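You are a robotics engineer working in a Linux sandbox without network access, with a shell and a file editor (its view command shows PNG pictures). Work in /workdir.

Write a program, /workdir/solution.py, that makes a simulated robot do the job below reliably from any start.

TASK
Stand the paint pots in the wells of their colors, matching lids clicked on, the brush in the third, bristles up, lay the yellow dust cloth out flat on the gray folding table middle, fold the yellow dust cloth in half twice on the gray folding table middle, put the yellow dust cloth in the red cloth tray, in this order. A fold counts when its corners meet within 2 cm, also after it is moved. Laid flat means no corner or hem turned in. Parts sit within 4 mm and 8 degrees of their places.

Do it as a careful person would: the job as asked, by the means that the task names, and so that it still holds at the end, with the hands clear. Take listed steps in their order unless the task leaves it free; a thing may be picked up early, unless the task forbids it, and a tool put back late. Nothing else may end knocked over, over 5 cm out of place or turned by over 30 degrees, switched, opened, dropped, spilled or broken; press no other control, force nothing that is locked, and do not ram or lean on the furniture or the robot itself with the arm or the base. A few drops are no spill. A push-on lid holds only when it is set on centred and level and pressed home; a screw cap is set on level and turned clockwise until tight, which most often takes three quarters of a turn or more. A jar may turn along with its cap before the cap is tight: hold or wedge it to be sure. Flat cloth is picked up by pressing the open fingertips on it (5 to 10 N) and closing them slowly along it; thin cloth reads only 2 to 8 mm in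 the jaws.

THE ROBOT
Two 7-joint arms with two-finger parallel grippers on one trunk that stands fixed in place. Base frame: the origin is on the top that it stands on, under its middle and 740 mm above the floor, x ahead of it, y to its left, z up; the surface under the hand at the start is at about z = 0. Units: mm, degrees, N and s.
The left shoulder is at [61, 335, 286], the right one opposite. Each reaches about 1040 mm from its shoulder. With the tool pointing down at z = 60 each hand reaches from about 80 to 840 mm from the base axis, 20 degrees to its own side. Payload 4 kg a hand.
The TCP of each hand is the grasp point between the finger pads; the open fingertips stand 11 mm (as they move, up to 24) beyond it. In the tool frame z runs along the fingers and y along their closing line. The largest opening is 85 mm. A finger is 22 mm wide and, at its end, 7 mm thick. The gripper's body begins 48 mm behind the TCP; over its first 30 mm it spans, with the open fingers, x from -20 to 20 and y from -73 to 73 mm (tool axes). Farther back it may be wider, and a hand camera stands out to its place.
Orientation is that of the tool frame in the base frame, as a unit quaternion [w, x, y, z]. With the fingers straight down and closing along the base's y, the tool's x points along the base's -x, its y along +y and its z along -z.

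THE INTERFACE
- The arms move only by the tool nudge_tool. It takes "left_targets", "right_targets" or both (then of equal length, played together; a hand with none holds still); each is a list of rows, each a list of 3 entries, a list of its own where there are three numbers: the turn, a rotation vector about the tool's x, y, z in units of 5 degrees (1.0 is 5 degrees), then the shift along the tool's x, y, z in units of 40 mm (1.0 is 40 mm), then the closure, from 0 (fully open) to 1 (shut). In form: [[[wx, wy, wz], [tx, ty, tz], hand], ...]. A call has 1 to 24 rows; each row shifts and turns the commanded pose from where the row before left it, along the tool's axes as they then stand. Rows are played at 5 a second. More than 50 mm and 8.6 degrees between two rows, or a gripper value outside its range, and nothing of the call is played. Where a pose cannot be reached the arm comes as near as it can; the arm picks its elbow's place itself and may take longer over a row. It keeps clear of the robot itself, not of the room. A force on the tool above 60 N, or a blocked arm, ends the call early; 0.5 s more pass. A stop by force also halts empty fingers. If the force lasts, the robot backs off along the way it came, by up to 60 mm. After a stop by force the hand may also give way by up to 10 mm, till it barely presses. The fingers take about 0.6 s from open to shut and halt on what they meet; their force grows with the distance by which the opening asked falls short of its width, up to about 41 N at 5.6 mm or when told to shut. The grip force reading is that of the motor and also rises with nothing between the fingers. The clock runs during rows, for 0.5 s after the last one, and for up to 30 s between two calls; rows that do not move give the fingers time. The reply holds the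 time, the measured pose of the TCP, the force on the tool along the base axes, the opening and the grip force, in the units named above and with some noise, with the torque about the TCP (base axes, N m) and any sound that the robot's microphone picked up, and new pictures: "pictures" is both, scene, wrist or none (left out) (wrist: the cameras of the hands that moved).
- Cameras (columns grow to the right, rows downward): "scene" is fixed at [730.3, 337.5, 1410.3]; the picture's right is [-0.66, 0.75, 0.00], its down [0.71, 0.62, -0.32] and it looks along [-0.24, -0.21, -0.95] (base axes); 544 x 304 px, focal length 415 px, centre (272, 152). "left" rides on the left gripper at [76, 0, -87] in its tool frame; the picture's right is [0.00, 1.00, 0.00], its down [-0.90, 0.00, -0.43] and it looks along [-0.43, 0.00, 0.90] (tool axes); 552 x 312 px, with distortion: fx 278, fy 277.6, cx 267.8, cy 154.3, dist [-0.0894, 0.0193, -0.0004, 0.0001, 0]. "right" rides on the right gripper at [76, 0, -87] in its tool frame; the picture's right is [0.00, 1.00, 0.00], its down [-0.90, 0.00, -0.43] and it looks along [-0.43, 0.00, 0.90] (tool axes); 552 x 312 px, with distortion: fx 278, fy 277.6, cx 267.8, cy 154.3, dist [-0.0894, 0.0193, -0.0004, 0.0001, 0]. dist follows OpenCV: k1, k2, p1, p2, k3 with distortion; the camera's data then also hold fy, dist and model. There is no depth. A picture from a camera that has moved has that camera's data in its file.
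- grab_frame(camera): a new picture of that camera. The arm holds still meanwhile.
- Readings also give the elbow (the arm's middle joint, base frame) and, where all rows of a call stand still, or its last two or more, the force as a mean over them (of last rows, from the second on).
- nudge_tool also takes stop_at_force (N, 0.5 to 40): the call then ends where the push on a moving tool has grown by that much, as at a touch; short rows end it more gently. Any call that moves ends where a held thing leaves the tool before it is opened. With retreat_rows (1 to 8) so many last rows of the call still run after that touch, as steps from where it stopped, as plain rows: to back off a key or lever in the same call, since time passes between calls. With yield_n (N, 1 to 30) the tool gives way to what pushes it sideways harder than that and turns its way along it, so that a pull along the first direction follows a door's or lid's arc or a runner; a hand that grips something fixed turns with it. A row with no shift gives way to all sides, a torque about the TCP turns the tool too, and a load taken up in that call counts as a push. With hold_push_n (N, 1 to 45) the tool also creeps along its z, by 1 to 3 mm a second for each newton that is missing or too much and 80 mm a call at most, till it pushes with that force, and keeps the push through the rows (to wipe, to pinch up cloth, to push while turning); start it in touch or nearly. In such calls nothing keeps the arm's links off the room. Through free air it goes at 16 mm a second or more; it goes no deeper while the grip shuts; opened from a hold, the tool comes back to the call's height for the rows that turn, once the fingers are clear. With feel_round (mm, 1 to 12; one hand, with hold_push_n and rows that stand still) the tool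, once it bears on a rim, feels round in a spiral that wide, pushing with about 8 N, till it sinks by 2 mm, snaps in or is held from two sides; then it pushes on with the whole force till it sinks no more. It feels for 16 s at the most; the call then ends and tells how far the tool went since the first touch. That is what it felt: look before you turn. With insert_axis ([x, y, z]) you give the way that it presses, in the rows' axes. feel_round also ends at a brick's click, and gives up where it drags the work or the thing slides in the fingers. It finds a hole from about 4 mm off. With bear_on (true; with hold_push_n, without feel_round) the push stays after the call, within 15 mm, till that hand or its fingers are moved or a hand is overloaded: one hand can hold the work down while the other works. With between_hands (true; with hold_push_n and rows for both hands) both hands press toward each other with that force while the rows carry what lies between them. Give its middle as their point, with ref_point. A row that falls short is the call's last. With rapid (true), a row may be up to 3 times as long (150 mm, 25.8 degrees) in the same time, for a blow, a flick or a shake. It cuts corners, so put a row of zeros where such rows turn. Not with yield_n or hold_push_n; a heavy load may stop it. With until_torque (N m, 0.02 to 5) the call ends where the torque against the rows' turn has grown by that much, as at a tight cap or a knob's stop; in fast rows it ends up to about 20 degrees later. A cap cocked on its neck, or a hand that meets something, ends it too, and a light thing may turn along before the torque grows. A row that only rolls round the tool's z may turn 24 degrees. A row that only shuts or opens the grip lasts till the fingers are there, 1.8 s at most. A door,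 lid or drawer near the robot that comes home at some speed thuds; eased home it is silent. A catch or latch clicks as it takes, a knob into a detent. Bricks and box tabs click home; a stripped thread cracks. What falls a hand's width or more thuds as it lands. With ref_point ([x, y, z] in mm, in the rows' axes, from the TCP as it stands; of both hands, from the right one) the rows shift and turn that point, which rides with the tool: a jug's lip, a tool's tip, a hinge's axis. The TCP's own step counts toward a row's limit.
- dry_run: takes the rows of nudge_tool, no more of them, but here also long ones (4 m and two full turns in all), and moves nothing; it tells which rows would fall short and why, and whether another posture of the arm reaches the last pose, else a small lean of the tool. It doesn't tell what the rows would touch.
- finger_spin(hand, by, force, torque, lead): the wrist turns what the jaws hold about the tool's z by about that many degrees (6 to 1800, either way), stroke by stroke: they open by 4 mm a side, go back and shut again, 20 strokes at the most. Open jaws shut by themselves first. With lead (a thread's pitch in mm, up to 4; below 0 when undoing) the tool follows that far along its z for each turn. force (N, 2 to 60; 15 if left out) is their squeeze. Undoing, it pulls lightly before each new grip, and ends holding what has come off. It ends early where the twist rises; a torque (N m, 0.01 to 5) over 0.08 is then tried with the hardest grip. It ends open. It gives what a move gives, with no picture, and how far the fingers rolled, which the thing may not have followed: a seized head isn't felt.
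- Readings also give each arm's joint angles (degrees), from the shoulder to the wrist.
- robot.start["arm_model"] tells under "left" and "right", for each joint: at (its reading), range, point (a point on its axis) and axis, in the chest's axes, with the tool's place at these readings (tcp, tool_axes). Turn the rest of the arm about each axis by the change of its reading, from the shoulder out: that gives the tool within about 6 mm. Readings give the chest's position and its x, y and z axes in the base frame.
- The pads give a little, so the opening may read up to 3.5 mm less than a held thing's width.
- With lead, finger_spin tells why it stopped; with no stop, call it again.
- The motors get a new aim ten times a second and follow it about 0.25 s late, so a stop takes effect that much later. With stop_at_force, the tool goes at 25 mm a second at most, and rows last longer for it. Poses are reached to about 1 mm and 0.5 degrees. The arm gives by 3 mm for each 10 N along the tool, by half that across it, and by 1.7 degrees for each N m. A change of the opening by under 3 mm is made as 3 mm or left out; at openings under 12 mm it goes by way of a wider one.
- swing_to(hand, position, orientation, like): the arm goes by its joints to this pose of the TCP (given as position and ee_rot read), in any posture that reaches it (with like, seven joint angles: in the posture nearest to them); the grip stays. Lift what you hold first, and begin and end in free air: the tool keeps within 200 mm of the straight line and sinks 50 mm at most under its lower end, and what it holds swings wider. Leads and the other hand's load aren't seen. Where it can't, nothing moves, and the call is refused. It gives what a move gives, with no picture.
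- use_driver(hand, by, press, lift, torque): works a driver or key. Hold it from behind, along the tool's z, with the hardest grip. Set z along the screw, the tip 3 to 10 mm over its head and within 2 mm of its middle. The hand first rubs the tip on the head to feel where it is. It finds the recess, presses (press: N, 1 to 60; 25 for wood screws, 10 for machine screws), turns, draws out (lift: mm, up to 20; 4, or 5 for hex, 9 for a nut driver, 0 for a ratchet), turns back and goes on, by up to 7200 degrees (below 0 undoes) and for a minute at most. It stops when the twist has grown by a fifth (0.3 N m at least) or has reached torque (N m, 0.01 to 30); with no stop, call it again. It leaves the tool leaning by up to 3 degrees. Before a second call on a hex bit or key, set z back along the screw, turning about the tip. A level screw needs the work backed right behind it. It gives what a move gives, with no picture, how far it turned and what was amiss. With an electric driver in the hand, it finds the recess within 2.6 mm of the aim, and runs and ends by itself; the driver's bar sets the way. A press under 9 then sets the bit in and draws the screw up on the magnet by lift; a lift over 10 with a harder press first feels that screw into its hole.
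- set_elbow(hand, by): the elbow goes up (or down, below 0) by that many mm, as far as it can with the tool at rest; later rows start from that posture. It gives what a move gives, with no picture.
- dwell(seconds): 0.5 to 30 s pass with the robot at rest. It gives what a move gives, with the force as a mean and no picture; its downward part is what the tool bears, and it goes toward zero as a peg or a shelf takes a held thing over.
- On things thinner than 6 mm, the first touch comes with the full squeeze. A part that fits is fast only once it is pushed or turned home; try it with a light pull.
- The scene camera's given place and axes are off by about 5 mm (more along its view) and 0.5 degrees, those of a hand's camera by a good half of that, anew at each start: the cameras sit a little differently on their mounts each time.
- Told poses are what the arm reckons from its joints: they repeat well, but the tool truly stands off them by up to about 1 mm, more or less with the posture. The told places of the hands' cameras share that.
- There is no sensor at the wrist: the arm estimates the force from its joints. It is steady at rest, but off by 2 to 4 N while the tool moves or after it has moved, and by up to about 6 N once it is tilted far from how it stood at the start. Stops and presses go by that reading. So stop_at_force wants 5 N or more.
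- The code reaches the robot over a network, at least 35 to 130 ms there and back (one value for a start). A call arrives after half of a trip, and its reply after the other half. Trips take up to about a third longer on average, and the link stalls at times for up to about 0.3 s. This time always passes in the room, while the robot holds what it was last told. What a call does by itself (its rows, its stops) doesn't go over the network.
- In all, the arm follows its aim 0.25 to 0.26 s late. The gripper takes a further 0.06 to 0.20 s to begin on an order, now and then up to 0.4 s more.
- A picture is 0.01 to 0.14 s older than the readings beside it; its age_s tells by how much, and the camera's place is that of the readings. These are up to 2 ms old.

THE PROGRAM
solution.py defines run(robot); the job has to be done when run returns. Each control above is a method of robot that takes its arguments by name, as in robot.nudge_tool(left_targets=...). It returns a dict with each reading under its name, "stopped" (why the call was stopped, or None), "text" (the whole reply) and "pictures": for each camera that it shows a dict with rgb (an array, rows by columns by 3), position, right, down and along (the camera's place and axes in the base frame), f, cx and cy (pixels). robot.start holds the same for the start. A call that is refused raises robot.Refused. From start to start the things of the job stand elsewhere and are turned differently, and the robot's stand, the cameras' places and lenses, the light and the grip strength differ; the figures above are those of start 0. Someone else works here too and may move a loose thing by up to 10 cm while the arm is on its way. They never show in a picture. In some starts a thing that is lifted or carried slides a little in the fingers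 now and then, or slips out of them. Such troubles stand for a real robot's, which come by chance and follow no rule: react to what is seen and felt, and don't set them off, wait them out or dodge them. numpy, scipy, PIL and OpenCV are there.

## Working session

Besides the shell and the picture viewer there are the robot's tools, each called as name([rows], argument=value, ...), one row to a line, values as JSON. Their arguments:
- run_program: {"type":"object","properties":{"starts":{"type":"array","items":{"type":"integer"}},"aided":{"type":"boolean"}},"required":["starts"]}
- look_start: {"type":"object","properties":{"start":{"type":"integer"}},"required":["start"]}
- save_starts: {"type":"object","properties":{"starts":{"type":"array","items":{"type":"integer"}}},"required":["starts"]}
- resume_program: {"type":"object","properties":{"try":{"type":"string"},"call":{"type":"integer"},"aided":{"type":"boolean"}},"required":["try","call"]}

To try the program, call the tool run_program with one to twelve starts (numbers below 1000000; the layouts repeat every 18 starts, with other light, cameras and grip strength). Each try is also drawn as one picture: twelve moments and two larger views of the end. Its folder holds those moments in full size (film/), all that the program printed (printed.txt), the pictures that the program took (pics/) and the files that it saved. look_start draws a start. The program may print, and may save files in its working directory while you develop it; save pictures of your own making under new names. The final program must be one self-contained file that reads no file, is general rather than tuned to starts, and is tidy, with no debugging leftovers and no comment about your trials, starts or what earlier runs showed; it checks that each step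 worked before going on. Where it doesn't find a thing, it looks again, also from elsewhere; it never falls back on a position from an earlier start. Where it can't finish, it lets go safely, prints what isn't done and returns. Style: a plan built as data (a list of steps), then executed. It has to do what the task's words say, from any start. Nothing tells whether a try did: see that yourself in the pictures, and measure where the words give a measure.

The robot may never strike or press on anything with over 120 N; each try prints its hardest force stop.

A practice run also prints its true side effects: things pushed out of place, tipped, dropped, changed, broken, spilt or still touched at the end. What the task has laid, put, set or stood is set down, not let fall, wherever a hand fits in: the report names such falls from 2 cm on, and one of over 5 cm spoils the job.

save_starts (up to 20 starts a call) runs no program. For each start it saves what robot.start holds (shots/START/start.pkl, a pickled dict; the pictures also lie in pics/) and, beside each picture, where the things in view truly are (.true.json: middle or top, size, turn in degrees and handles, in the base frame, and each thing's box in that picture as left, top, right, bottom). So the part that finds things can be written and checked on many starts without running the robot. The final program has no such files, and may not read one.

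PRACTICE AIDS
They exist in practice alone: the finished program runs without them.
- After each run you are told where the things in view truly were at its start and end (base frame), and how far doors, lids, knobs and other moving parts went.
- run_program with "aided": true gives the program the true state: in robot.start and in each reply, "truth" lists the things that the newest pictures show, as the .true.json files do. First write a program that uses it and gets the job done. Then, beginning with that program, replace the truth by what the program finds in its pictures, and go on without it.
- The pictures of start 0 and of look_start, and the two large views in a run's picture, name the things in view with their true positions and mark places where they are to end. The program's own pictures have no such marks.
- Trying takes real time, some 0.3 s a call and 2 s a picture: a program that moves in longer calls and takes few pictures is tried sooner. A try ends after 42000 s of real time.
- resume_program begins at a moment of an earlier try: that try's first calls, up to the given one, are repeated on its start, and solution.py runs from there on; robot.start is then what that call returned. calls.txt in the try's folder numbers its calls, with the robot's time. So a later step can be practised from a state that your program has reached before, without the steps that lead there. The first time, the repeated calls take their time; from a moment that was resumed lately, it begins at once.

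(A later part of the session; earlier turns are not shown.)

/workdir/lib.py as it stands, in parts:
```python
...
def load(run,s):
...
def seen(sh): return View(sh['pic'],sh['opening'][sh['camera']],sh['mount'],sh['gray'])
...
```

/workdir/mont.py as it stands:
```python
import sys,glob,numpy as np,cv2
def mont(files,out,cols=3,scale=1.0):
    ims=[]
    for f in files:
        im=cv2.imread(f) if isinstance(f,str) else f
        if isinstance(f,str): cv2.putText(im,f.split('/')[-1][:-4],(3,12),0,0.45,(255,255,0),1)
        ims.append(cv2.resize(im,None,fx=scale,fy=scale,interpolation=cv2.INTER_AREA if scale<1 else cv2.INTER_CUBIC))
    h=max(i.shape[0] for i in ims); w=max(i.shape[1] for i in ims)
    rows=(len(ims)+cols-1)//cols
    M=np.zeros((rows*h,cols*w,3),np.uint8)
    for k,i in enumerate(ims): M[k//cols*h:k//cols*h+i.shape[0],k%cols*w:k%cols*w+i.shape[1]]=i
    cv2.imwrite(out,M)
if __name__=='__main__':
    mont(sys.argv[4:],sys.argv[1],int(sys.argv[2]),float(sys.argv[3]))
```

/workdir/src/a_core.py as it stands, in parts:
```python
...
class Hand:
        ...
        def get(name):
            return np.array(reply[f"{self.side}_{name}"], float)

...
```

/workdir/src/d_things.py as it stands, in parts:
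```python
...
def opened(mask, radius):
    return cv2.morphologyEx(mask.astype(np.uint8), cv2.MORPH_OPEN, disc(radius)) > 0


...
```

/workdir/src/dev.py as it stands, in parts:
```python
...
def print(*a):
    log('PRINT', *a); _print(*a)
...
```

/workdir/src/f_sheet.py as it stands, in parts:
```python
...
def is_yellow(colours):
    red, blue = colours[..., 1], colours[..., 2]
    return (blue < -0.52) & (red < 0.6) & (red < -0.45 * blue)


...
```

```bash
cd /workdir; cat src/e_parts.py
```

```text
# ---------------------------------------------------------------- looking about

SURVEY = (((430, 330), 450, 0), ((640, 300), 450, 0), ((540, 20), 430, -20))
FURTHER = (((560, 440), 340, 30), ((700, 160), 340, -10), ((340, 400), 340, 20), ((400, 130), 340, -20),
           ((700, 420), 340, 10), ((480, -120), 380, -40), ((260, 60), 400, -20))
HALF_TABLE = np.array([540.0, 450.0])


class Scene:
    """What the left hand's camera has shown of the table and the things on it."""

    def __init__(self, body):
        self.body, self.hand = body, body.left
        self.mount, self.gray = np.zeros(6), None
        self.holder, self.tray = Holder(), Tray()
        self.parts = {part.name: part for part in (
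            Pot("cream pot", "cream"), Pot("green pot", "green"), Lid("cream lid", "cream"), Lid("green lid", "green"),
            Brush("brush", "handle"))}
        self.seated, self.heap, self.middle = [], [], None
        body.things = self.blocks

    def blocks(self, without=()):
        things = [thing for thing in (self.holder, self.tray, *self.parts.values()) if thing not in without]
        return [piece for thing in things if thing.xy is not None for piece in thing.blocks] + self.heap

    def shoot(self, hand=None):
        hand = hand or self.hand
        picture = self.body.robot.grab_frame(camera=hand.side)["pictures"][hand.side]
        view = View(picture, hand.opening, self.mount * (hand is self.hand), np.ones(3) if self.gray is None else self.gray)
        if self.gray is None:
            colours = view.plan(0, view.place, 150, 5)[1].reshape(-1, 3)
            shade, red, blue = np.median(colours, 0)
            self.gray = np.exp(shade + np.array([red, 0, blue]))
            view.balance(self.gray)
        return view

    def look(self, xy, height, yaw=None, tilt=CAMERA_TILT, ahead=0.0):
        """A picture from above with this place so far ahead of its middle, taken in an easy pose near the one asked for."""
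        hand = self.hand
        yaw = hand.outward(xy) / 2 if yaw is None else yaw
        options = np.array(list(itertools.product((0, -25, 25, -50, 50, -80, 80), (0, -8, 8, -16, 16, -24), (0, -40))))
        poses = np.array([view_pose(xy[:2] - heading(yaw + turn) * ahead, height + lower, yaw + turn, tilt + more)
                          for turn, more, lower in options])
        costs = self.body.rate({hand: poses[:, None]}) + ((options / [50, 12, 40]) ** 2).sum(1)
        self.body.travel({hand: poses[np.argmin(costs)]})
        self.body.play(Path(hand).wait(1))
        return self.shoot()

    def follow_holder(self, view):
        seen = self.holder.find(view)
        for part in self.seated if seen else ():
            part.xy = self.holder.well(part.colour)
        return seen

    def assign(self, parts, views, near, reach, foot=0.0):
        """Seeks these parts round a place, no two of them on one spot; gives those that were found."""
        grid = np.mgrid[-reach:reach:4.0, -reach:reach:4.0].reshape(2, -1).T + near[:2]
        taken = [piece for thing in (self.holder, *self.parts.values()) if thing not in parts and thing.xy is not None
                 and not (foot and thing is self.holder) for piece in thing.blocks]
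        grid = grid[plan_gap(grid, np.array(taken)).min(1) > 6] if taken else grid
        options = [[(score, xy) for score, xy in sightings(part, views, grid, foot) if score > part.LEAST_MATCH]
                   + [(0.0, None)] for part in parts]

        def worth(choice):
            places = [xy for _, xy in choice if xy is not None]
            return sum(score for score, _ in choice) - any(apart(a, b) < 32 for a, b in itertools.combinations(places, 2))

        found = []
        for part, (_, xy) in zip(parts, max(itertools.product(*options), key=worth)):
            if xy is not None:
                part.xy, part.foot = xy, foot
                found.append(part)
        return found

    def mark_heap(self, views):
        """Notes where the crumpled cloth lies, to keep clear of it."""
        cells = np.zeros((0, 2))
        for view in views:
            grid, colours, seen = view.plan(10, (320, 80), 360, 6)
            cells = np.vstack([cells, grid[opened((likeness(colours, "yellow") > 0.4) & seen, 1)]])
        spots, counts = np.unique(np.round(cells / 45) * 45, axis=0, return_counts=True)
        self.heap = [block(xy, xy, 20, 35) for xy in spots[counts > 30]]

    def survey(self):
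        """Finds the table's edges and all that stands on it, and learns how the camera sits."""
        body, parts = self.body, list(self.parts.values())
        body.travel({self.hand: view_pose(*SURVEY[0]), body.right: body.rest_pose(body.right)})
        views, calibrated = [], False
        for count, spot in enumerate(SURVEY + FURTHER, 1):
            views.append(self.look(*spot))
            for box in (self.holder, self.tray):
                if box.xy is None or apart(box.xy, views[-1].place) < 200:
                    box.find(views[-1], views[-1].place, 400)
            if count < len(SURVEY) or self.holder.xy is None:
                continue
            if not calibrated:
                calibrated = self.calibrate()
                for view in views:
                    view.mount(self.mount)
            edges = table_edge(views, 0, (100, 480)), table_edge(views, 1, (280, 680))
            if len(self.assign(parts, views, np.array([520, 200]), 420)) == len(parts) and None not in edges \
                    and self.tray.xy is not None:
                break
        if self.holder.xy is None or None in edges:
            raise Trouble("the pot holder or the table's edges were not found")
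        self.middle = np.array(edges) - HALF_TABLE
        body.table = table_top(edges[1])
        self.mark_heap(views)

    def calibrate(self):
        """Learns how the camera sits from pictures of the holder from four sides."""
        views = []
        for yaw, height, tilt in ((-100, 250, 20), (-10, 240, 25), (80, 250, 20), (10, 250, 5)):
            views.append(self.look(self.holder.xy, height, yaw, tilt))
            self.holder.find(views[-1])
        mount, miss = self.holder.calibrate(views)
        if miss < 1.5:
            self.mount = mount
            views[-1].mount(mount)
            self.holder.find(views[-1])
        return miss < 1.5

    def seek(self, part):
        """Looks for a loose part: where it was last known, and then all over the table."""
        views, was = [], part.xy
        for spot in (((was, 330),) if was is not None else ()) + SURVEY + FURTHER:
            views.append(self.look(*spot))
            if apart(views[-1].place, self.holder.xy) < 160:
                self.follow_holder(views[-1])
            loose = [other for other in self.parts.values() if other not in self.seated
                     and (other is part or other.xy is not None and apart(other.xy, views[-1].place) < 200)]
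            for foot in (0.0, self.holder.TOP):
                near, reach = (self.holder.xy, 100) if foot else (views[-1].place, 400)
                if part in self.assign([part] if foot else loose, views[-1:], near, reach, foot):
                    return
        raise Trouble(f"the {part.name} was not found")


# ---------------------------------------------------------------- handling pots, lids and the brush

class PartHandler:
    """The left hand's work with things that stand."""

    def __init__(self, scene):
        self.scene, self.body, self.hand = scene, scene.body, scene.hand
        self.grasp = None                                   # the held part's foot and axis, in the tool's axes

    @staticmethod
    def held_at(part, xy, foot, yaw, lean, room=0.0):
        """The hand's pose when the part stands so in its fingers, which are open by some room."""
        p = tip_pose(xy, foot + part.GRIP + 11 * math.sin(math.radians(abs(lean))), yaw, heading(yaw) * lean, part.WIDTH)
        return moved(p, heading(yaw) * math.tan(math.radians(lean)) * min(12.0, (part.HEIGHT - part.GRIP) / 2),
                     opening=min(FULL_OPEN, part.WIDTH + room))

    def seat(self, part):
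        """Where a part belongs: the place, the height of the rim that it has to pass, and that of its underside."""
        holder = self.scene.holder
        if isinstance(part, Lid):
            return self.pot_of(part).xy, holder.FLOOR + Pot.HEIGHT, holder.FLOOR + Pot.HEIGHT - Lid.DEPTH
        return holder.well(part.colour), holder.TOP, holder.FLOOR

    def pot_of(self, lid):
        return self.scene.parts[f"{lid.colour} pot"]

    def others(self, part):
        return self.scene.blocks([part, self.pot_of(part)] if isinstance(part, Lid) else [part])

    def holds(self, part):
        """The cheapest way to hold a part from where it stands to its seat: two headings and a lean."""
        hand, leans, row = self.hand, (0, -7, 7, -14, 14, -22, 22, -30, 30), self.scene.holder.yaw
        goal, _, floor = self.seat(part)
        picks = hand.outward(part.xy) + np.arange(-135, 136, 15)
        places = np.array([yaw + turn for yaw in hand.yaws(goal, row) for turn in (0, -20, 20)])
        costs = []
        for xy, foot, yaws, room, back in ((part.xy, part.foot, picks, 26, 0), (goal, floor, places, 14, 45)):
            lows = [self.held_at(part, xy, foot, yaw, lean, room) for lean in leans for yaw in yaws]
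            ways = [[moved(low, -heading(low[3]) * back, 110 - back), moved(low, dz=25), low] for low in lows]
            costs.append(Rehearsal(hand, ways, [self.body.table] + self.others(part), steps=1).cost.reshape(len(leans), -1))
        total = costs[0][:, :, None] + costs[1][:, None] + (np.array(leans)[:, None, None] / 7) ** 2 \
            + ((picks[:, None] - places) / 120) ** 2 + ((picks[:, None] - hand.aim[3]) / 150) ** 2 \
            + (wrap(places - row) / 25) ** 2
        lean, pick, place = np.unravel_index(np.argmin(total), total.shape)
        if total.min() >= FORBIDDEN:
            raise Trouble(f"no way to hold the {part.name}")
        return picks[pick], places[place], leans[lean]

    def still_there(self, part, within):
        """Measures a part that stands under the hand; tells whether it was near where it was thought to be."""
        view, was = self.scene.shoot(), part.xy
        place, share = part.fit(view, part.place)
        if share < 0.55 and self.scene.assign([part], [view], was, 140, part.foot):
            place, share = part.fit(view, part.place)
        if share < 0.45:
            raise Trouble(f"the {part.name} is not where it was")
        part.xy = place[:2]
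        return apart(part.xy, was) < within

    def pick(self, part):
        """Closes the fingers on a part; gives the heading with which to set it down."""
        body, hand = self.body, self.hand
        for _ in range(4):
            yaw, end_yaw, lean = self.holds(part)

            def low(room=26):
                return self.held_at(part, part.xy, part.foot, yaw, lean, room)

            body.travel({hand: moved(low(FULL_OPEN), dz=max(105, part.HEIGHT + 35) - part.GRIP)})
            if not self.still_there(part, 12):
                continue
            body.play(Path(hand).to(moved(low(), dz=part.HEIGHT - part.GRIP + 14)).wait(1))
            if not self.still_there(part, 8):
                continue
            body.play(Path(hand).to(moved(low(), dz=part.HEIGHT - part.GRIP + 6)))
            if body.play(Path(hand).to(low(), speed=25), stop_at_force=12) or not self.still_there(part, 3):
                body.play(Path(hand).up(part.HEIGHT + 20, speed=120))
                continue
            body.play(Path(hand).grip(part.WIDTH - part.SQUEEZE, 2).wait(2))
            if abs(hand.opening - part.WIDTH) > 3:
                raise Trouble(f"the fingers missed the {part.name}")
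            self.note_grasp(part.place)
            return end_yaw
        raise Trouble(f"the {part.name} could not be reached")

    def note_grasp(self, place):
        upward = Rotation.from_rotvec(place[3:], degrees=True).apply((0, 0, 1))
        self.grasp = np.array([place[:3] - self.hand.pose[:3], upward]) @ axes_of(self.hand.pose)

    def held_place(self):
        foot, upward = self.grasp @ axes_of(self.hand.pose).T
        tilt = unit(np.cross((0, 0, 1), upward)) * math.degrees(math.acos(min(1.0, upward[2])))
        return np.r_[self.hand.pose[:3] + foot, tilt]

    def upright_at(self, xy, foot, yaw):
        """The pose with this heading in which the held part stands upright at a place."""
        axes = Rotation.from_rotvec(-self.held_place()[3:], degrees=True).as_matrix() @ axes_of(self.hand.pose)
        turn = yaw - pose_of(np.zeros(3), axes, yaw, 0)[3]
        axes = Rotation.from_rotvec((0, 0, turn), degrees=True).as_matrix() @ axes
        return pose_of(np.r_[xy, foot] - axes @ self.grasp[0], axes, yaw, self.hand.aim[6])

    def carry(self, part, hover, foot):
        """Takes the held part, low and round the other things, to a pose in which its underside is this high."""
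        start, ways, extra = self.hand.aim, [], []
        side, lifted = np.r_[unit(across(hover - start)), np.zeros(5)], self.held_place()[2] + 20
        for low, bow in itertools.product((24, 52, 88, 124), (0, -50, 50, -100, 100, -160, 160)):
            keys = start + np.outer([0, 0, 0.35, 0.7, 1, 1], hover - start) + np.outer([0, 0, bow, bow, 0, 0], side)
            keys[1:5, 2] = hover[2] - foot + np.maximum(low, [lifted, lifted, foot, foot])
            ways.append(keys), extra.append(low / 30 + abs(bow) / 80)
        ways, others = np.array(ways), np.array(self.scene.blocks([part]))
        steps = ways[:, 1:-1, None] + np.diff(ways[:, 1:], axis=1)[:, :, None] * np.linspace(0, 1, 9)[:, None]
        steps = steps.reshape(len(ways), -1, 7)
        above = steps[..., 2:3] - hover[2] + foot - others[:, 5]
        room = np.maximum(plan_gap(steps, others) - part.WIDTH / 2, above * 0.7)
        cost = Rehearsal(self.hand, ways, [self.body.table, *others], from_here=True).cost + extra \
            + 3 * squeeze(room.min((1, 2)), 6, 20)
        way = ways[np.argmin(cost) if cost.min() < FORBIDDEN else -7]
        self.move(part, Path(self.hand).to(way[1], speed=90).through([way[2:]], 130).wait(1))

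    def move(self, part, path):
        if self.body.play(path) or self.hand.opening < part.WIDTH - 3:
            part.xy, part.foot = self.hand.pose[:2], 0.0
            raise Trouble(f"the {part.name} slipped from the fingers")

    def sight(self, part):
        """Measures, in one picture, how the part lies in the fingers and where its seat is; tells whether the seat showed."""
        scene, axes = self.scene, axes_of(self.hand.pose)
        view, was = scene.shoot(), self.held_place()
        slides = [np.r_[axes[:, i] * size, 0, 0, 0] for i, size in enumerate((4, 0.3, 4))]
        place, share = part.fit(view, was, np.array(slides[::2] + [slides[1], np.r_[0, 0, 0, axes[:, 1] * 2]]), search=(3, 5.4))
        if share > 0.45:
            change = place - was
            change[3:] *= np.linalg.norm(change[3:]) > 2.5
            self.note_grasp(was + change * (0.5 if np.linalg.norm(change) < 2 else 1))
        seen = scene.follow_holder(view)
        if isinstance(part, Lid):
            pot = self.pot_of(part)
            place, share = pot.fit(view, pot.place, hidden=scene.holder.TOP - scene.holder.FLOOR)
            seen = share > 0.5
            pot.xy = place[:2] if seen else pot.xy
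        return seen

    def insert(self, part, yaw):
        """Lowers the held part onto its seat, looking anew each time that it stops on the rim."""
        body, hand = self.body, self.hand
        for offset in ((0, 0), (0, 0), (0, 0), (1.2, 0), (-1.2, 0), (0, 1.2), (0, -1.2)):
            goal, rim, floor = self.seat(part)
            self.carry(part, self.upright_at(goal - heading(yaw) * (part.WIDTH / 2 + 20), rim + 30, yaw), rim + 30)
            if not self.sight(part):
                self.move(part, Path(hand).up(130).wait(1))
                self.sight(part)
                continue
            if apart(goal, self.seat(part)[0]) > 10:
                continue
            goal = self.seat(part)[0] + offset
            self.move(part, Path(hand).to(self.upright_at(goal, rim + 22, yaw), speed=110)
                      .to(self.upright_at(goal, rim + 5, yaw), speed=70).wait(1))
            body.heard = ""
            for _ in range(2):
                body.play(Path(hand).to(self.upright_at(goal, floor - 4, yaw), speed=20), stop_at_force=6)
                body.play(Path(hand).wait(1))
                if self.held_place()[2] < floor + (rim - floor) * 0.55 or "snap" in body.heard:
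                    return
                if self.held_place()[2] < rim + 1.5:
                    break
            self.move(part, Path(hand).up(14, speed=70))
        raise Trouble(f"the {part.name} does not go into its place")

    def release(self, part):
        self.body.play(Path(self.hand).grip(part.WIDTH + 14, 2).wait(1))
        self.body.play(Path(self.hand).up(max(60, part.HEIGHT - part.GRIP + 20), speed=120).wait(1))
        self.grasp = None

    def click_home(self, lid):
        """Presses on the middle of a lid, harder and harder, till it snaps."""
        body, hand = self.body, self.hand
        top = tip_pose(lid.xy, lid.foot + lid.HEIGHT + 7, hand.aim[3], hand.aim[4:6])
        body.play(Path(hand).grip(0, 2).to(top, speed=120))
        body.play(Path(hand).up(-14, speed=20), stop_at_force=8)
        for force in (20, 33, 45):
            if "snap" not in body.heard:
                body.play(Path(hand).wait(8), hold_push_n=force)
        if "snap" not in body.heard:
            body.play(Path(hand).up(-2.5, rows=4).wait(2))
        body.play(Path(hand).up(20, speed=50).up(45).grip(lid.WIDTH + 14, 2))
        return "snap" in body.heard

    def sits(self, part):
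        """Whether a picture shows the part on its seat."""
        view = self.scene.shoot()
        place, share = part.fit(view, part.place, hidden=self.scene.holder.TOP - part.foot)
        self.scene.follow_holder(view)
        return share > 0.4 and apart(place, self.scene.holder.well(part.colour)) < 3.5

    def put_down(self, part):
        """Stands a part that is still held on a free spot of the table."""
        spots = self.scene.holder.xy + np.mgrid[-200:61:20, 100:301:20].reshape(2, -1).T
        spot = spots[np.argmax(np.minimum(plan_gap(spots, np.array(self.scene.blocks([part]))).min(1), 80))]
        self.carry(part, self.upright_at(spot, 30, self.hand.aim[3]), 30)
        self.body.play(Path(self.hand).up(-45, speed=25), stop_at_force=6)
        part.xy, part.foot = spot, 0.0

    def fit_in(self, name):
        """Takes a part to its seat; raises Trouble where several tries have failed."""
        scene, hand, part = self.scene, self.hand, self.scene.parts[name]
        if isinstance(part, Lid) and self.pot_of(part) not in scene.seated:
            raise Trouble("its pot is not in the well")
        for attempt in range(5):
            try:
                if attempt or part.xy is None:
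                    self.recover(part)
                self.insert(part, self.pick(part))
                part.xy, _, part.foot = self.seat(part)
                self.release(part)
                if isinstance(part, Lid) and "snap" not in self.body.heard and not self.click_home(part):
                    raise Trouble("the lid did not click")
                if not self.sits(part):
                    raise Trouble(f"the {name} does not sit in its place")
                scene.seated.append(part)
                return
            except Trouble as trouble:
                print(f"{name}: {trouble}")
                if self.grasp is not None and hand.opening > part.WIDTH - 2.5:
                    with contextlib.suppress(Trouble):
                        self.put_down(part)
                self.release(part)
        raise Trouble("all tries failed")

    def recover(self, part):
        """Finds a part again, on its seat or elsewhere."""
        if part.xy is not None and part.foot > 1:
            view = self.scene.look(part.xy, 240)
            self.scene.follow_holder(view)
            if part.fit(view, part.place, hidden=self.scene.holder.TOP - part.foot)[1] > 0.55:
                return
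        self.scene.seek(part)
```

```bash
cd /workdir; for r in 014 015 017 020 022 025 026; do n=$(ls -d runs/${r}_start* | wc -l); echo "$r ($n): $(grep -H "slipped\|not found\|all tries\|does not\|did not\|missed the [bcg]\|not where" runs/${r}_start*/printed.txt | grep -v cloth | sed -E 's/runs\/[0-9]+_start//; s/\/printed.txt//; s/the (cream|green) (pot|lid) |the brush //; s/ from the fingers//' | uniq -c | awk '{$1=$1};1' | tr '\n' ';')"; done; sed -n 236,250p runs/026_start72/log.txt | cut -c1-200; python3 - <<'E'
import lib
S=lib.load('026',72)
for sh in S[-30:]:
    t=sh['truth'].get('stubby touch-up brush')
    if t: print(sh['n'],sh['tag'],t); break
for sh in S:
    t=sh['truth'].get('stubby touch-up brush')
    if t and sh['n']>25: print(sh['n'],sh['tag'][:20],t['centre'],t.get('size'),t.get('yaw'))
E
```

```text
014 (12): 1 0:cream pot: slipped;1 13:cream pot: is not where it was;1 4:cream pot: slipped;1 4:green pot: slipped;1 4:cream lid: slipped;1 4:cream lid: does not go into its place;3 4:cream lid: is not where it was;1 4:cream lid all tries failed;5 4:green lid: does not go into its place;1 4:green lid all tries failed;3 4:brush: does not go into its place;2 4:brush: is not where it was;1 4:brush all tries failed;1 8:cream pot: slipped;
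015 (12): 1 0:cream pot: slipped;1 0:green lid: slipped;1 4:cream pot: slipped;1 7:green pot: is not where it was;
017 (12): 1 31:green pot: is not where it was;1 31:green pot: slipped;
020 (12): 1 36:green pot: is not where it was;1 36:green pot: slipped;2 53:cream pot: slipped;
022 (12): 1 53:green pot: slipped;
025 (12): 1 62:green lid: slipped;1 69:cream pot: slipped;
026 (12): 1 71:green pot: is not where it was;1 71:green pot: slipped;1 72:cream pot: slipped;1 72:green pot: slipped;1 72:brush: slipped;4 72:brush: was not found;1 72:stand in the third well: all tries failed;1 75:cream pot: slipped;1 80:green pot: slipped;1 88:green pot: slipped;
     l 456.5 110.9 130.0 0.3 0.0 -0.2 46.4 | err 0.1 0.3 0.0 -0.3 | F -0.1 -0.7 -0.5 | T 0.13 -0.02 0.18 | q 26 31 -4 100 3 49 -31
SHOT 37 still_there<pick<fit_in CLOTH [[260, 78, 1], [122, 89, 7], [182, -81, 1], [369, -51, 1]] open 0.33 top 61.0
[174.7] pick<fit_in<execute rows 1 real 3  
     l 456.5 110.8 122.1 0.3 0.0 -0.2 46.4 | err 0.3 0.3 0.1 -0.3 | F -0.3 -0.1 1.5 | T 0.12 -0.08 0.07 | q 26 32 -4 101 3 47 -32
[177.7] pick<fit_in<execute rows 12 real 10 {'stop_at_force': 12} 
     l 456.4 111.0 64.3 0.3 0.0 -0.2 46.4 | err 0.2 0.5 0.3 -0.3 | F -1.5 0.2 -0.4 | T -0.01 0.08 0.04 | q 26 38 -4 104 3 39 -32
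SHOT 38 still_there<pick<fit_in CLOTH [[260, 78, 1], [122, 89, 7], [182, -81, 1], [369, -51, 1]] open 0.33 top 61.0
[179.5] pick<fit_in<execute rows 4 real 7  
     l 456.3 111.2 64.2 0.3 0.0 -0.1 19.5 | err 0.1 0.7 0.2 -0.3 | F -1.3 0.1 -0.3 | T 0.01 0.08 0.05 | q 26 38 -4 104 3 39 -32
[182.1] move<carry<insert rows 9 real 11  stopped in row 9 (left hand): the held thing left the tool; the commanded pose is now the measured one
     l 505.4 126.3 117.0 0.3 0.0 -0.3 14.8 | err 0.4 0.4 0.8 0.1 | F -0.5 0.1 0.8 | T 0.19 0.01 0.16 | q 22 36 -4 94 3 50 -27
PRINT brush: the brush slipped from the fingers
[183.6] release<fit_in<execute rows 3 real 6  
     l 505.4 126.2 116.9 0.3 0.0 -0.3 33.9 | err 0.0 -0.1 -0.1 0.0 | F -0.3 0.0 0.9 | T 0.21 -0.02 0.15 | q 22 36 -4 94 3 50 -27
[185.0] release<fit_in<execute rows 4 real 4  
90 pinch {'name': 'stubby touch-up brush', 'centre': [410.0, -22.0, 10.0], 'size': [22.0, 22.0, 92.0], 'yaw': 101.0, 'tilt': 92, 'foot_top_z': [-6.0, 27.0]}
26 still_there<pick<fit [456.0, 111.0, 46.0] [22.0, 22.0, 92.0] -176.0
27 still_there<pick<fit [456.0, 111.0, 46.0] [22.0, 22.0, 92.0] -176.0
28 sight<insert<fit_in [456.0, 111.0, 46.0] [22.0, 22.0, 92.0] -176.0
29 sight<insert<fit_in [456.0, 111.0, 46.0] [22.0, 22.0, 92.0] -176.0
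30 sits<fit_in<execute [456.0, 111.0, 46.0] [22.0, 22.0, 92.0] -176.0
31 still_there<pick<fit [456.0, 111.0, 46.0] [22.0, 22.0, 92.0] -176.0
32 still_there<pick<fit [456.0, 111.0, 46.0] [22.0, 22.0, 92.0] -176.0
33 still_there<pick<fit [456.0, 111.0, 46.0] [22.0, 22.0, 92.0] -176.0
34 sight<insert<fit_in [456.0, 111.0, 46.0] [22.0, 22.0, 92.0] -176.0
35 sits<fit_in<execute [456.0, 111.0, 46.0] [22.0, 22.0, 92.0] -176.0
36 still_there<pick<fit [456.0, 111.0, 46.0] [22.0, 22.0, 92.0] -176.0
37 still_there<pick<fit [456.0, 111.0, 46.0] [22.0, 22.0, 92.0] -176.0
38 still_there<pick<fit [456.0, 111.0, 46.0] [22.0, 22.0, 92.0] -176.0
39 look<seek<recover [410.0, -22.0, 10.0] [22.0, 22.0, 92.0] 101.0
40 look<seek<recover [410.0, -22.0, 10.0] [22.0, 22.0, 92.0] 101.0
41 look<seek<recover [410.0, -22.0, 10.0] [22.0, 22.0, 92.0] 101.0
42 look<seek<recover [410.0, -22.0, 10.0] [22.0, 22.0, 92.0] 101.0
43 look<seek<recover [410.0, -22.0, 10.0] [22.0, 22.0, 92.0] 101.0
44 look<seek<recover [410.0, -22.0, 10.0] [22.0, 22.0, 92.0] 101.0
45 look<seek<recover [410.0, -22.0, 10.0] [22.0, 22.0, 92.0] 101.0
46 look<seek<recover [410.0, -22.0, 10.0] [22.0, 22.0, 92.0] 101.0
47 look<seek<recover [410.0, -22.0, 10.0] [22.0, 22.0, 92.0] 101.0
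48 look<seek<recover [410.0, -22.0, 10.0] [22.0, 22.0, 92.0] 101.0
49 look<seek<recover [410.0, -22.0, 10.0] [22.0, 22.0, 92.0] 101.0
50 look<seek<recover [410.0, -22.0, 10.0] [22.0, 22.0, 92.0] 101.0
51 look<seek<recover [410.0, -22.0, 10.0] [22.0, 22.0, 92.0] 101.0
52 look<seek<recover [410.0, -22.0, 10.0] [22.0, 22.0, 92.0] 101.0
53 look<seek<recover [410.0, -22.0, 10.0] [22.0, 22.0, 92.0] 101.0
54 look<seek<recover [410.0, -22.0, 10.0] [22.0, 22.0, 92.0] 101.0
55 look<seek<recover [410.0, -22.0, 10.0] [22.0, 22.0, 92.0] 101.0
56 look<seek<recover [410.0, -22.0, 10.0] [22.0, 22.0, 92.0] 101.0
57 look<seek<recover [410.0, -22.0, 10.0] [22.0, 22.0, 92.0] 101.0
58 look<seek<recover [410.0, -22.0, 10.0] [22.0, 22.0, 92.0] 101.0
59 look<seek<recover [410.0, -22.0, 10.0] [22.0, 22.0, 92.0] 101.0
60 look<seek<recover [410.0, -22.0, 10.0] [22.0, 22.0, 92.0] 101.0
61 look<seek<recover [410.0, -22.0, 10.0] [22.0, 22.0, 92.0] 101.0
62 look<seek<recover [410.0, -22.0, 10.0] [22.0, 22.0, 92.0] 101.0
63 look<seek<recover [410.0, -22.0, 10.0] [22.0, 22.0, 92.0] 101.0
64 look<seek<recover [410.0, -22.0, 10.0] [22.0, 22.0, 92.0] 101.0
65 look<seek<recover [410.0, -22.0, 10.0] [22.0, 22.0, 92.0] 101.0
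66 look<seek<recover [410.0, -22.0, 10.0] [22.0, 22.0, 92.0] 101.0
67 look<seek<recover [410.0, -22.0, 10.0] [22.0, 22.0, 92.0] 101.0
68 look<seek<recover [410.0, -22.0, 10.0] [22.0, 22.0, 92.0] 101.0
69 look<seek<recover [410.0, -22.0, 10.0] [22.0, 22.0, 92.0] 101.0
70 look<seek<recover [410.0, -22.0, 10.0] [22.0, 22.0, 92.0] 101.0
71 look<seek<recover [410.0, -22.0, 10.0] [22.0, 22.0, 92.0] 101.0
72 look<seek<recover [410.0, -22.0, 10.0] [22.0, 22.0, 92.0] 101.0
73 look<seek<recover [410.0, -22.0, 10.0] [22.0, 22.0, 92.0] 101.0
74 look<seek<recover [410.0, -22.0, 10.0] [22.0, 22.0, 92.0] 101.0
75 look<seek<recover [410.0, -22.0, 10.0] [22.0, 22.0, 92.0] 101.0
76 look<seek<recover [410.0, -22.0, 10.0] [22.0, 22.0, 92.0] 101.0
77 look<seek<recover [410.0, -22.0, 10.0] [22.0, 22.0, 92.0] 101.0
78 look<seek<recover [410.0, -22.0, 10.0] [22.0, 22.0, 92.0] 101.0
79 look<seek<recover [410.0, -22.0, 10.0] [22.0, 22.0, 92.0] 101.0
80 look<seek<recover [410.0, -22.0, 10.0] [22.0, 22.0, 92.0] 101.0
81 look<seek<recover [410.0, -22.0, 10.0] [22.0, 22.0, 92.0] 101.0
82 look<seek<recover [410.0, -22.0, 10.0] [22.0, 22.0, 92.0] 101.0
83 look<lay_flat<execut [410.0, -22.0, 10.0] [22.0, 22.0, 92.0] 101.0
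84 look<see<g [410.0, -22.0, 10.0] [22.0, 22.0, 92.0] 101.0
85 pinch [410.0, -22.0, 10.0] [22.0, 22.0, 92.0] 101.0
86 pinch [410.0, -22.0, 10.0] [22.0, 22.0, 92.0] 101.0
87 glide [410.0, -22.0, 10.0] [22.0, 22.0, 92.0] 101.0
88 look<see<g [410.0, -22.0, 10.0] [22.0, 22.0, 92.0] 101.0
89 pinch [410.0, -22.0, 10.0] [22.0, 22.0, 92.0] 101.0
90 pinch [410.0, -22.0, 10.0] [22.0, 22.0, 92.0] 101.0
91 glide [410.0, -22.0, 10.0] [22.0, 22.0, 92.0] 101.0
92 look<see<g [410.0, -22.0, 10.0] [22.0, 22.0, 92.0] 101.0
93 pinch [410.0, -22.0, 10.0] [22.0, 22.0, 92.0] 101.0
94 pinch [410.0, -22.0, 10.0] [22.0, 22.0, 92.0] 101.0
95 glide [410.0, -22.0, 10.0] [22.0, 22.0, 92.0] 101.0
96 look<see<g [410.0, -22.0, 10.0] [22.0, 22.0, 92.0] 101.0
97 look<see<g [410.0, -22.0, 10.0] [22.0, 22.0, 92.0] 101.0
98 pinch [410.0, -22.0, 10.0] [22.0, 22.0, 92.0] 101.0
99 pinch [410.0, -22.0, 10.0] [22.0, 22.0, 92.0] 101.0
100 glide [410.0, -22.0, 10.0] [22.0, 22.0, 92.0] 101.0
101 look<see<g [410.0, -22.0, 10.0] [22.0, 22.0, 92.0] 101.0
102 look<see<g [410.0, -22.0, 10.0] [22.0, 22.0, 92.0] 101.0
103 pinch [410.0, -22.0, 10.0] [22.0, 22.0, 92.0] 101.0
104 pinch [410.0, -22.0, 10.0] [22.0, 22.0, 92.0] 101.0
105 glide [410.0, -22.0, 10.0] [22.0, 22.0, 92.0] 101.0
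106 look<see<g [410.0, -22.0, 10.0] [22.0, 22.0, 92.0] 101.0
107 look<see<g [410.0, -22.0, 10.0] [22.0, 22.0, 92.0] 101.0
108 pinch [410.0, -22.0, 10.0] [22.0, 22.0, 92.0] 101.0
109 pinch [410.0, -22.0, 10.0] [22.0, 22.0, 92.0] 101.0
110 glide [410.0, -22.0, 10.0] [22.0, 22.0, 92.0] 101.0
111 look<see<g [410.0, -22.0, 10.0] [22.0, 22.0, 92.0] 101.0
112 look<see<g [410.0, -22.0, 10.0] [22.0, 22.0, 92.0] 101.0
113 pinch [410.0, -22.0, 10.0] [22.0, 22.0, 92.0] 101.0
114 pinch [410.0, -22.0, 10.0] [22.0, 22.0, 92.0] 101.0
115 glide [410.0, -22.0, 10.0] [22.0, 22.0, 92.0] 101.0
116 look<see<g [410.0, -22.0, 10.0] [22.0, 22.0, 92.0] 101.0
117 pinch [410.0, -22.0, 10.0] [22.0, 22.0, 92.0] 101.0
118 pinch [410.0, -22.0, 10.0] [22.0, 22.0, 92.0] 101.0
119 glide [410.0, -22.0, 10.0] [22.0, 22.0, 92.0] 101.0
```

```bash
cd /workdir; cat src/d_things.py; sed -n 110,183p src/c_sight.py
```

```text
# ---------------------------------------------------------------- finding the things that keep their shape

SLIDES = np.array([[3.0, 0, 0, 0, 0, 0], [0, 3.0, 0, 0, 0, 0]])
SLIDES_AND_TURN = np.vstack([SLIDES, [0, 0, 0, 0, 0, 3.0]])


def level(xy, z=0.0, yaw=0.0):
    return np.array([xy[0], xy[1], z, 0, 0, yaw], float)


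def rectangle(centre, course, length, width):
    return np.asarray(centre) + spun(np.array([[1, 1], [1, -1], [-1, -1], [-1, 1]]) * [length / 2, width / 2], course)


def blobs(mask, least):
    """The connected parts of a mask that have at least so many cells, the largest first."""
    count, labels, stats, _ = cv2.connectedComponentsWithStats(mask.astype(np.uint8))
    return [labels == i for i in sorted(range(1, count), key=lambda i: -stats[i, 4]) if stats[i, 4] >= least]


def disc(radius):
    return cv2.getStructuringElement(cv2.MORPH_ELLIPSE, (2 * radius + 1,) * 2)


def opened(mask, radius):
    return cv2.morphologyEx(mask.astype(np.uint8), cv2.MORPH_OPEN, disc(radius)) > 0


def closed(mask, radius):
    return cv2.morphologyEx(mask.astype(np.uint8), cv2.MORPH_CLOSE, disc(radius)) > 0


def box_round(points):
    """The least rectangle round these points: its centre, the heading of its long side, its length and width."""
    centre, (a, b), angle = cv2.minAreaRect(np.float32(points))
    return np.array(centre), angle + 90 * (a < b), max(a, b), min(a, b)


class Box:
    """A thing with a rectangular outline that lies on the table; its yaw is the heading of its long side."""
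    COLOUR, LENGTH, WIDTH, TOP = None, 0.0, 0.0, 0.0

    def __init__(self):
        self.xy, self.yaw = None, 0.0

    @property
    def place(self):
        return level(self.xy, 0, self.yaw)

    def outline(self, view, place):
        outline, corners = Outline(), rectangle((0, 0), 0, self.LENGTH, self.WIDTH)
        camera = spun(view.place[:2] - place[:2], -place[5])
        for a, b in zip(corners, np.roll(corners, -1, 0)):
            out = unit(across(b - a))
            z = 0.0 if (camera - a) @ out > 0 else self.TOP
            outline.line(np.r_[a, z], np.r_[b, z], np.r_[-out, 0], self.COLOUR, int(apart(a, b) / 7))
        return outline

    def guesses(self, view, near, reach):
        """Places at which something of its colour and size lies."""
        grid, colours, seen = view.plan(self.TOP, near, reach, 3.0)
        coloured = opened((likeness(colours, self.COLOUR) > 0.4) & seen, 1)
        for blob in blobs(closed(coloured, 3), self.LENGTH * self.WIDTH / 60)[:3]:
            centre, course, length, width = box_round(grid[blob])
            for turn, (long, wide) in itertools.product((0, 180), ((length, width), (width, length))):
                if 0.55 < long / self.LENGTH < 1.3 and 0.65 < wide / self.WIDTH < 1 + 45 / self.WIDTH:
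                    yaw = course + turn + 90 * (long < wide)
                    for u, v in itertools.product((0, -0.5, 0.5), repeat=2):
                        yield level(centre + spun((u * (long - self.LENGTH), v * (wide - self.WIDTH)), yaw), 0, yaw)

    def find(self, view, near=None, reach=260):
        """Follows it from where it was, else seeks it by its colour; tells whether it was seen."""
        def fit(place):
            return fit_outline(view, self.outline(view, place), place, SLIDES_AND_TURN, (8, 4, 2))

        place, share = fit(self.place) if self.xy is not None else (None, 0.0)
        if share < 0.55:
            guesses = list(self.guesses(view, self.xy if near is None else near, reach))
            if self.xy is not None:
                guesses += [level(self.xy + shift, 0, self.yaw) for shift in np.mgrid[-32:33:8, -32:33:8].reshape(2, -1).T]
            if guesses:
                guesses = search_outline(view, self.outline(view, guesses[0]), guesses, 4)
                place, share = max((place, share), *map(fit, guesses[:3]), key=lambda found: found[1])
        if share > 0.35:
            self.xy, self.yaw = place[:2], wrap(place[5])
        return share > 0.35


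class Tray(Box):
    name = "tray"
    COLOUR, LENGTH, WIDTH, TOP = "red", 225.0, 195.0, 30.0
    INSIDE, FLOOR = np.array([214.0, 184.0]), 4.0

    @property
    def blocks(self):
        corners = rectangle(self.xy, self.yaw, self.LENGTH - 5, self.WIDTH - 5)
        return [block(a, b, 3, self.TOP) for a, b in zip(corners, np.roll(corners, 1, 0))]


class Holder(Box):
    """The block with the three wells; its yaw is the heading from the brush's well to the others."""
    name = "pot holder"
    COLOUR, LENGTH, WIDTH, TOP = "wood", 186.0, 80.0, 22.0
    FLOOR = 5.0
    WELLS = {"handle": ((-65.0, -8.0), 12.0), "green": ((-5.0, -8.0), 23.0), "cream": ((61.0, -8.0), 23.0)}

    def well(self, colour):
        return self.xy + spun(self.WELLS[colour][0], self.yaw)

    @property
    def blocks(self):
        return [block(self.xy + spun((-73, v), self.yaw), self.xy + spun((73, v), self.yaw), 24, self.TOP)
                for v in (-20, 20)]

    def outline(self, view, place):
        outline = super().outline(view, place)
        for colour, (middle, radius) in self.WELLS.items():
            outline.arc(np.r_[middle, self.TOP], radius, "wood", 1, count=30)
            label = rectangle((middle[0], 28), 0, 50, 18)
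            for a, b in zip(label, np.roll(label, -1, 0)) if colour != "handle" else ():
                outline.line(np.r_[a, self.TOP], np.r_[b, self.TOP], np.r_[unit(across(b - a)), 0], "wood",
                             int(apart(a, b) / 6))
        return outline

    def calibrate(self, views):
        """How the camera truly sits on the hand, from pictures of the holder from several sides; and the miss in mm."""
        records = []
        for view in views:
            if self.find(view):
                outline = self.outline(view, self.place)
                place, _ = fit_outline(view, outline, self.place, np.diag([3.0, 3, 4, 1, 1, 1]), (4, 2))
                records.append((view, outline, *find_edges(view, outline, place, 2)))
        spreads = np.r_[[0.3] * 3, [2.5] * 3, [50.0] * 3, 0.5, [0.4, 0.4, 0.4, 0.05, 0.05, 0.05] * len(records)]

        def misses(trial):
            values, parts = trial * spreads, []
            for i, (view, outline, found, normals, weight) in enumerate(records):
                view.mount(values[:6])
                place = self.place + level(values[6:8], values[9], values[8]) + values[10 + 6 * i:16 + 6 * i]
                miss = ((view.pixels(outline.placed(place)[0]) - found) * normals).sum(1)
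                parts.append(np.arcsinh(miss / 0.3) * weight * 0.4)
            return np.concatenate([trial, *parts])

        best = optimize.least_squares(misses, np.zeros(len(spreads)), max_nfev=12).x * spreads
        return best[:6], float(abs(best[10:]).max()) if len(records) > 2 else math.inf


class Part:
    """A round thing that stands on its end. Its place is that of the middle of its underside."""
    WIDTH, HEIGHT, GRIP, SQUEEZE = 0.0, 0.0, 0.0, 4.5       # the fingertips take it GRIP above its underside
    RINGS, WALLS, PATCHES, LEAST_MATCH = (), (), (), 0.6

    def __init__(self, name, colour):
        self.name, self.colour = name, colour
        self.xy, self.foot = None, 0.0

    @property
    def place(self):
        return level(self.xy, self.foot)

    @property
    def blocks(self):
        return [block(self.xy, self.xy, self.WIDTH / 2, self.foot + self.HEIGHT)]

    def outline(self, view, place, hidden=0.0):
        """Its edges above some height. A ring shows on its near side, on its far side, or all round."""
        camera = Rotation.from_rotvec(place[3:], degrees=True).inv().apply(view.place - place[:3])
        facing, outline = bearing(camera), Outline()
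        half = math.degrees(math.acos(min(1.0, self.WIDTH / 2 / np.linalg.norm(camera[:2]))))
        spans = {"near": (-0.8 * half, 0.8 * half), "far": (half, 360 - half), "all": (0, 360)}
        for z, radius, shows, name, side in self.RINGS:
            count = int(np.ptp(spans[shows]) * math.sqrt(radius) / 34)
            if z >= hidden and count:
                outline.arc((0, 0, z), radius, name or self.colour, side, np.add(spans[shows], facing), count)
        for (low, high, name), side in itertools.product(self.WALLS, (-half, half)):
            out = np.r_[heading(facing + side), 0]
            if half > 40 and low[0] >= hidden:
                outline.line(out * low[1] + (0, 0, low[0]), out * high[1] + (0, 0, high[0]), -out, name or self.colour,
                             int((high[0] - low[0]) / 5))
        return outline

    def fit(self, view, place, moves=SLIDES, hidden=0.0, search=(3, 3)):
        """Its place near this one and the share of its edges that show; sought up to so many likely changes away."""
        def refine(start):
            start, _ = fit_outline(view, self.outline(view, start, hidden), start, moves, (5,))
            return fit_outline(view, self.outline(view, start, hidden), start, moves, (3, 2))

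        found = refine(place)
        if found[1] < 0.8:
            steps = itertools.product(*[np.arange(-reach, reach + 0.1, 0.6) for reach in search])
            starts = [place + np.array(step) @ moves[:2] for step in steps]
            starts = search_outline(view, self.outline(view, place, hidden), starts, 2)
            found = max(found, *map(refine, starts[:3]), key=lambda result: result[1])
        return found

    def match(self, view, places, foot=0.0):
        """How well its colours show, were it to stand at each of these places; and the share of it that is in sight."""
        toward = view.place[:2] - places
        distance = np.linalg.norm(toward, axis=1, keepdims=True) + 1e-6
        toward, slant = (toward / distance)[:, None], distance[:, 0] / (view.place[2] - foot)
        score, weights, sight = 0.0, 1e-6, []
        for z, radius, degrees, name, weight, upright in self.PATCHES:
            angles = np.radians(np.linspace(*degrees, 7))[:, None]
            xy = places[:, None] + radius * (toward * np.cos(angles) + toward[..., ::-1] * [-1, 1] * np.sin(angles))
            colours, seen = view.at(np.dstack([xy, np.full(xy.shape[:2], foot + z)]))
            share = weight * (np.clip(slant * 3, 0, 1) if upright else 1)
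            score = score + share * (likeness(colours, name or self.colour) * seen).sum(1) / np.maximum(seen.sum(1), 1)
            weights = weights + np.maximum(share, 0)
            sight.append(seen.mean(1))
        return score / weights, np.mean(sight, 0)


class Pot(Part):
    WIDTH, HEIGHT, GRIP = 44.0, 50.0, 24.0
    RINGS = ((50, 21.7, "far", "white", -1), (50, 19.8, "all", "white", 1), (38, 22.2, "near", None, -2),
             (12.3, 22.2, "near", None, 2), (1, 22.0, "near", "white", 2))
    WALLS = (((13, 22.2), (37, 22.2), None),)
    PATCHES = ((50, 5, (-150, 150), None, 0.5, False), (50, 14, (-80, 80), None, 1, False),
               (25, 22, (-50, 50), None, 1.5, True), (46, 21.5, (-60, 60), "white", 1, False),
               (46, 21.5, (-60, 60), None, -1, False), (50, 21, (80, 280), "white", 0.5, False),
               (50, 27, (95, 265), None, -1, False), (0, 28, (-85, 85), None, -1, False))


class Lid(Part):
    WIDTH, HEIGHT, GRIP, SQUEEZE = 51.0, 13.0, 2.5, 7.0
    DEPTH, LEAST_MATCH = 8.0, 0.72
    RINGS = ((13, 25.3, "far", None, -1), (0, 25.3, "near", None, 2))
    PATCHES = ((13, 8, (-150, 150), None, 1, False), (13, 16, (-154, 154), None, 1, False),
               (13, 22, (-77, 77), None, 1, False), (13, 22, (103, 257), None, 1, False),
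               (13, 30, (95, 265), None, -1, False), (0, 31, (-85, 85), None, -1, False))


class Brush(Part):
    WIDTH, HEIGHT, GRIP, SQUEEZE = 20.0, 92.0, 40.0, 5.0
    RINGS = ((0, 10.4, "near", "handle", 2), (53, 9.7, "near", "handle", -2), (70.5, 9.0, "near", "bristles", 2),
             (92, 10.3, "far", "bristles", -1))
    WALLS = (((4, 10.8), (30, 10.8), "handle"), ((30, 10.8), (52, 9.7), "handle"), ((71, 8.8), (91, 10.3), "bristles"))
    PATCHES = ((92, 3, (-150, 150), "bristles", 1, False), (92, 7, (-150, 150), "bristles", 1, False),
               (14, 10, (-40, 40), "handle", 1, True), (38, 10, (-40, 40), "handle", 1, True),
               (92, 16, (80, 280), "bristles", -1, False), (0, 17, (-100, 100), "bristles", -0.5, False),
               (0, 17, (-100, 100), "handle", -0.5, False))


def sightings(part, views, grid, foot):
    """The places on a grid at which a part shows best in these pictures, each with its score."""
    total, count = np.zeros(len(grid)), np.zeros(len(grid))
    z, _, _, name, *_ = part.PATCHES[0]
    likely = np.zeros(len(grid), bool)
    for view, offset in itertools.product(views, ((0, 0), (12, 0), (-12, 0))):
        colours, seen = view.at(np.c_[grid + offset, np.full(len(grid), foot + z)])
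        likely |= (likeness(colours, name or part.colour) > 0.3) & seen
    for view in views if likely.any() else ():
        score, sight = part.match(view, grid[likely], foot)
        total[likely] += score * (sight > 0.75)
        count[likely] += sight > 0.75
    scores, found = total / np.maximum(count, 1), []
    while scores.max() > 0.15 and len(found) < 3:
        best = np.argmax(scores)
        found.append((float(scores[best]), grid[best]))
        scores[np.linalg.norm(grid - grid[best], axis=1) < 45] = 0
    return found


def table_edge(views, axis, stretch):
    """Where the table ends toward the base's x (axis 0) or y (1), seen along this stretch of the other axis."""
    depth, side = np.arange(380.0, 900, 2), np.linspace(*stretch, 60)
    points = np.zeros((len(side), len(depth), 3))
    points[..., axis], points[..., 1 - axis] = depth, side[:, None]
    steps, counts = 0.0, 0.0
    for view in views:
        colours, seen = view.at(points)
        gray = likeness(ndimage.uniform_filter1d(colours, 5, axis=0), "table")
        inner, outer = (ndimage.uniform_filter1d(gray, 9, axis=1, origin=origin) for origin in (4, -4))
        sharp = np.minimum(np.linalg.norm(np.roll(colours, 1, 1) - np.roll(colours, -1, 1), axis=2), 0.4)
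        seen = ndimage.minimum_filter1d(seen, 19, axis=1)
        steps, counts = steps + ((inner - outer + 2 * sharp) * seen).sum(0), counts + seen.sum(0)
    scores = steps / (counts + 8)
    return depth[np.argmax(scores)] if scores.max() > 0.6 else None
            named = np.array([other == name for other in names])
            strength[named] *= ndimage.maximum_filter1d(likeness(inside[named], name), 7, axis=1) ** 0.5
            if name == "white":
                strength[named] *= shade[named, :, 0] > 0
        return pixels, normals, strength * (clear[:, :-8] * clear[:, 8:] > 0.99)


class Outline:
    """Points on a thing's edges, each with a step inward and a step along the edge, and the colour inside."""

    def __init__(self):
        self.points, self.steps, self.names = np.zeros((0, 3)), np.zeros((0, 2, 3)), []

    def add(self, points, inward, along, name):
        points = np.reshape(points, (-1, 3))
        steps = np.stack([np.broadcast_to(step, points.shape) for step in (inward, along)], 1)
        self.points, self.steps = np.vstack([self.points, points]), np.vstack([self.steps, steps])
        self.names += [name] * len(points)
        return self

    def arc(self, centre, radius, name, side, degrees=(0, 360), count=40):
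        """The named colour lies outside (side is 1), inside (-1), above (2) or below (-2)."""
        angles = np.radians(degrees[0] + (np.arange(count) + 0.5) / count * (degrees[1] - degrees[0]))
        out = np.c_[np.cos(angles), np.sin(angles), 0 * angles]
        return self.add(centre + out * radius, out * side if abs(side) == 1 else (0, 0, side / 2),
                        np.cross((0, 0, 1), out), name)

    def line(self, a, b, inward, name, count):
        return self.add(np.linspace(a, b, count + 2)[1:-1], inward, unit(np.subtract(b, a)), name)

    def placed(self, place):
        """The points and steps for a place: x, y, z, and a turn as a rotation vector in degrees."""
        turn = Rotation.from_rotvec(place[3:], degrees=True).as_matrix().T
        return self.points @ turn + place[:3], self.steps @ turn


def find_edges(view, outline, place, reach):
    """The nearest good edge for each point of the outline: its pixel, the way across it, and its weight."""
    pixels, normals, strength = view.edges(*outline.placed(place), outline.names, reach)
    offsets = np.linspace(-reach, reach, strength.shape[1])
    best = np.argmax(np.minimum(strength, 0.3 + strength / 8) * np.exp(-(offsets / reach) ** 2), 1)
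    rows, inner = np.arange(len(best)), np.clip(best, 2, len(offsets) - 3)
    inner = np.clip(inner + np.argmax([strength[rows, inner + k] for k in (-1, 0, 1)], 0) - 1, 1, len(offsets) - 2)
    before, peak, after = (strength[rows, inner + k] for k in (-1, 0, 1))
    shift = np.clip((after - before) / np.maximum(2 * (2 * peak - before - after), 1e-6), -1, 1)
    weight = np.clip((peak - 0.04) / 0.1, 0, 1) * (peak >= np.maximum(before, after))
    return pixels + normals * (offsets[inner] + shift / 2)[:, None], normals, weight


def fit_outline(view, outline, place, moves, reaches=(6, 3, 2)):
    """Moves an outline onto the picture's edges. Each row of moves is a likely change of its place.

    Gives the new place and the share of the points in sight that found an edge."""
    amounts = np.zeros(len(moves))
    for reach in reaches:
        found, normals, weight = find_edges(view, outline, place + amounts @ moves, reach)

        def misses(trial):
            return ((view.pixels(outline.placed(place + trial @ moves)[0]) - found) * normals).sum(1)

        for _ in range(3):
            miss = misses(amounts)
            slopes = np.array([(misses(amounts + step) - miss) / 0.01 for step in np.eye(len(moves)) * 0.01])
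            pull = slopes * weight / (1 + (miss / (reach / 4)) ** 2)
            amounts = amounts - np.linalg.solve(pull @ slopes.T + np.eye(len(moves)), pull @ miss + amounts)
    best = place + amounts @ moves
    seen = view.at(outline.placed(best)[0])[1]
    return best, float((weight * (abs(misses(amounts)) < 1.0)).sum() / max(seen.sum(), len(seen) / 3))


def search_outline(view, outline, places, reach=1.5):
    """These places, with those first at which the outline meets the most edges."""
    return sorted(places, key=lambda place: -np.minimum(
        view.edges(*outline.placed(place), outline.names, reach)[2].max(1), 0.25).sum())
```

```bash
cd /workdir; python3 - <<'E'
from lib import *
ims=[]
for run,s in (('023',46),('022',46),('022',64),('024',30),('024',46),('026',80)):
    S=[x for x in load(run,s) if x['tag'].startswith('in stow')]
    if len(S)<3: continue
    sh=S[2]; v=seen(sh); m=opened(is_yellow(v.colours)&(v.clear>0),1)
    print(run,s,sh['pose'].round(),m.mean().round(3),m[120:].mean().round(3),m[150:].mean().round(3))
    im=np.ascontiguousarray(sh['pic']['rgb'][...,::-1]); im[m&~ndimage.binary_erosion(m)]=(255,0,0); ims.append(cv2.resize(im,None,fx=.6,fy=.6))
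mont(ims,'v/a.png',3)
E
```

```text
023 46 [ 680. -211.  255.   53.   25.  -19.    3.] 0.097 0.111 0.076
022 46 [ 682. -209.  258.   54.   26.  -18.    4.] 0.047 0.018 0.008
022 64 [ 681. -209.  262.   54.   26.  -19.    4.] 0.05 0.024 0.01
024 46 [ 680. -210.  257.   53.   25.  -19.    4.] 0.039 0.016 0.006
026 80 [ 652. -137.  257.   60.   27.  -16.    4.] 0.041 0.016 0.008
```

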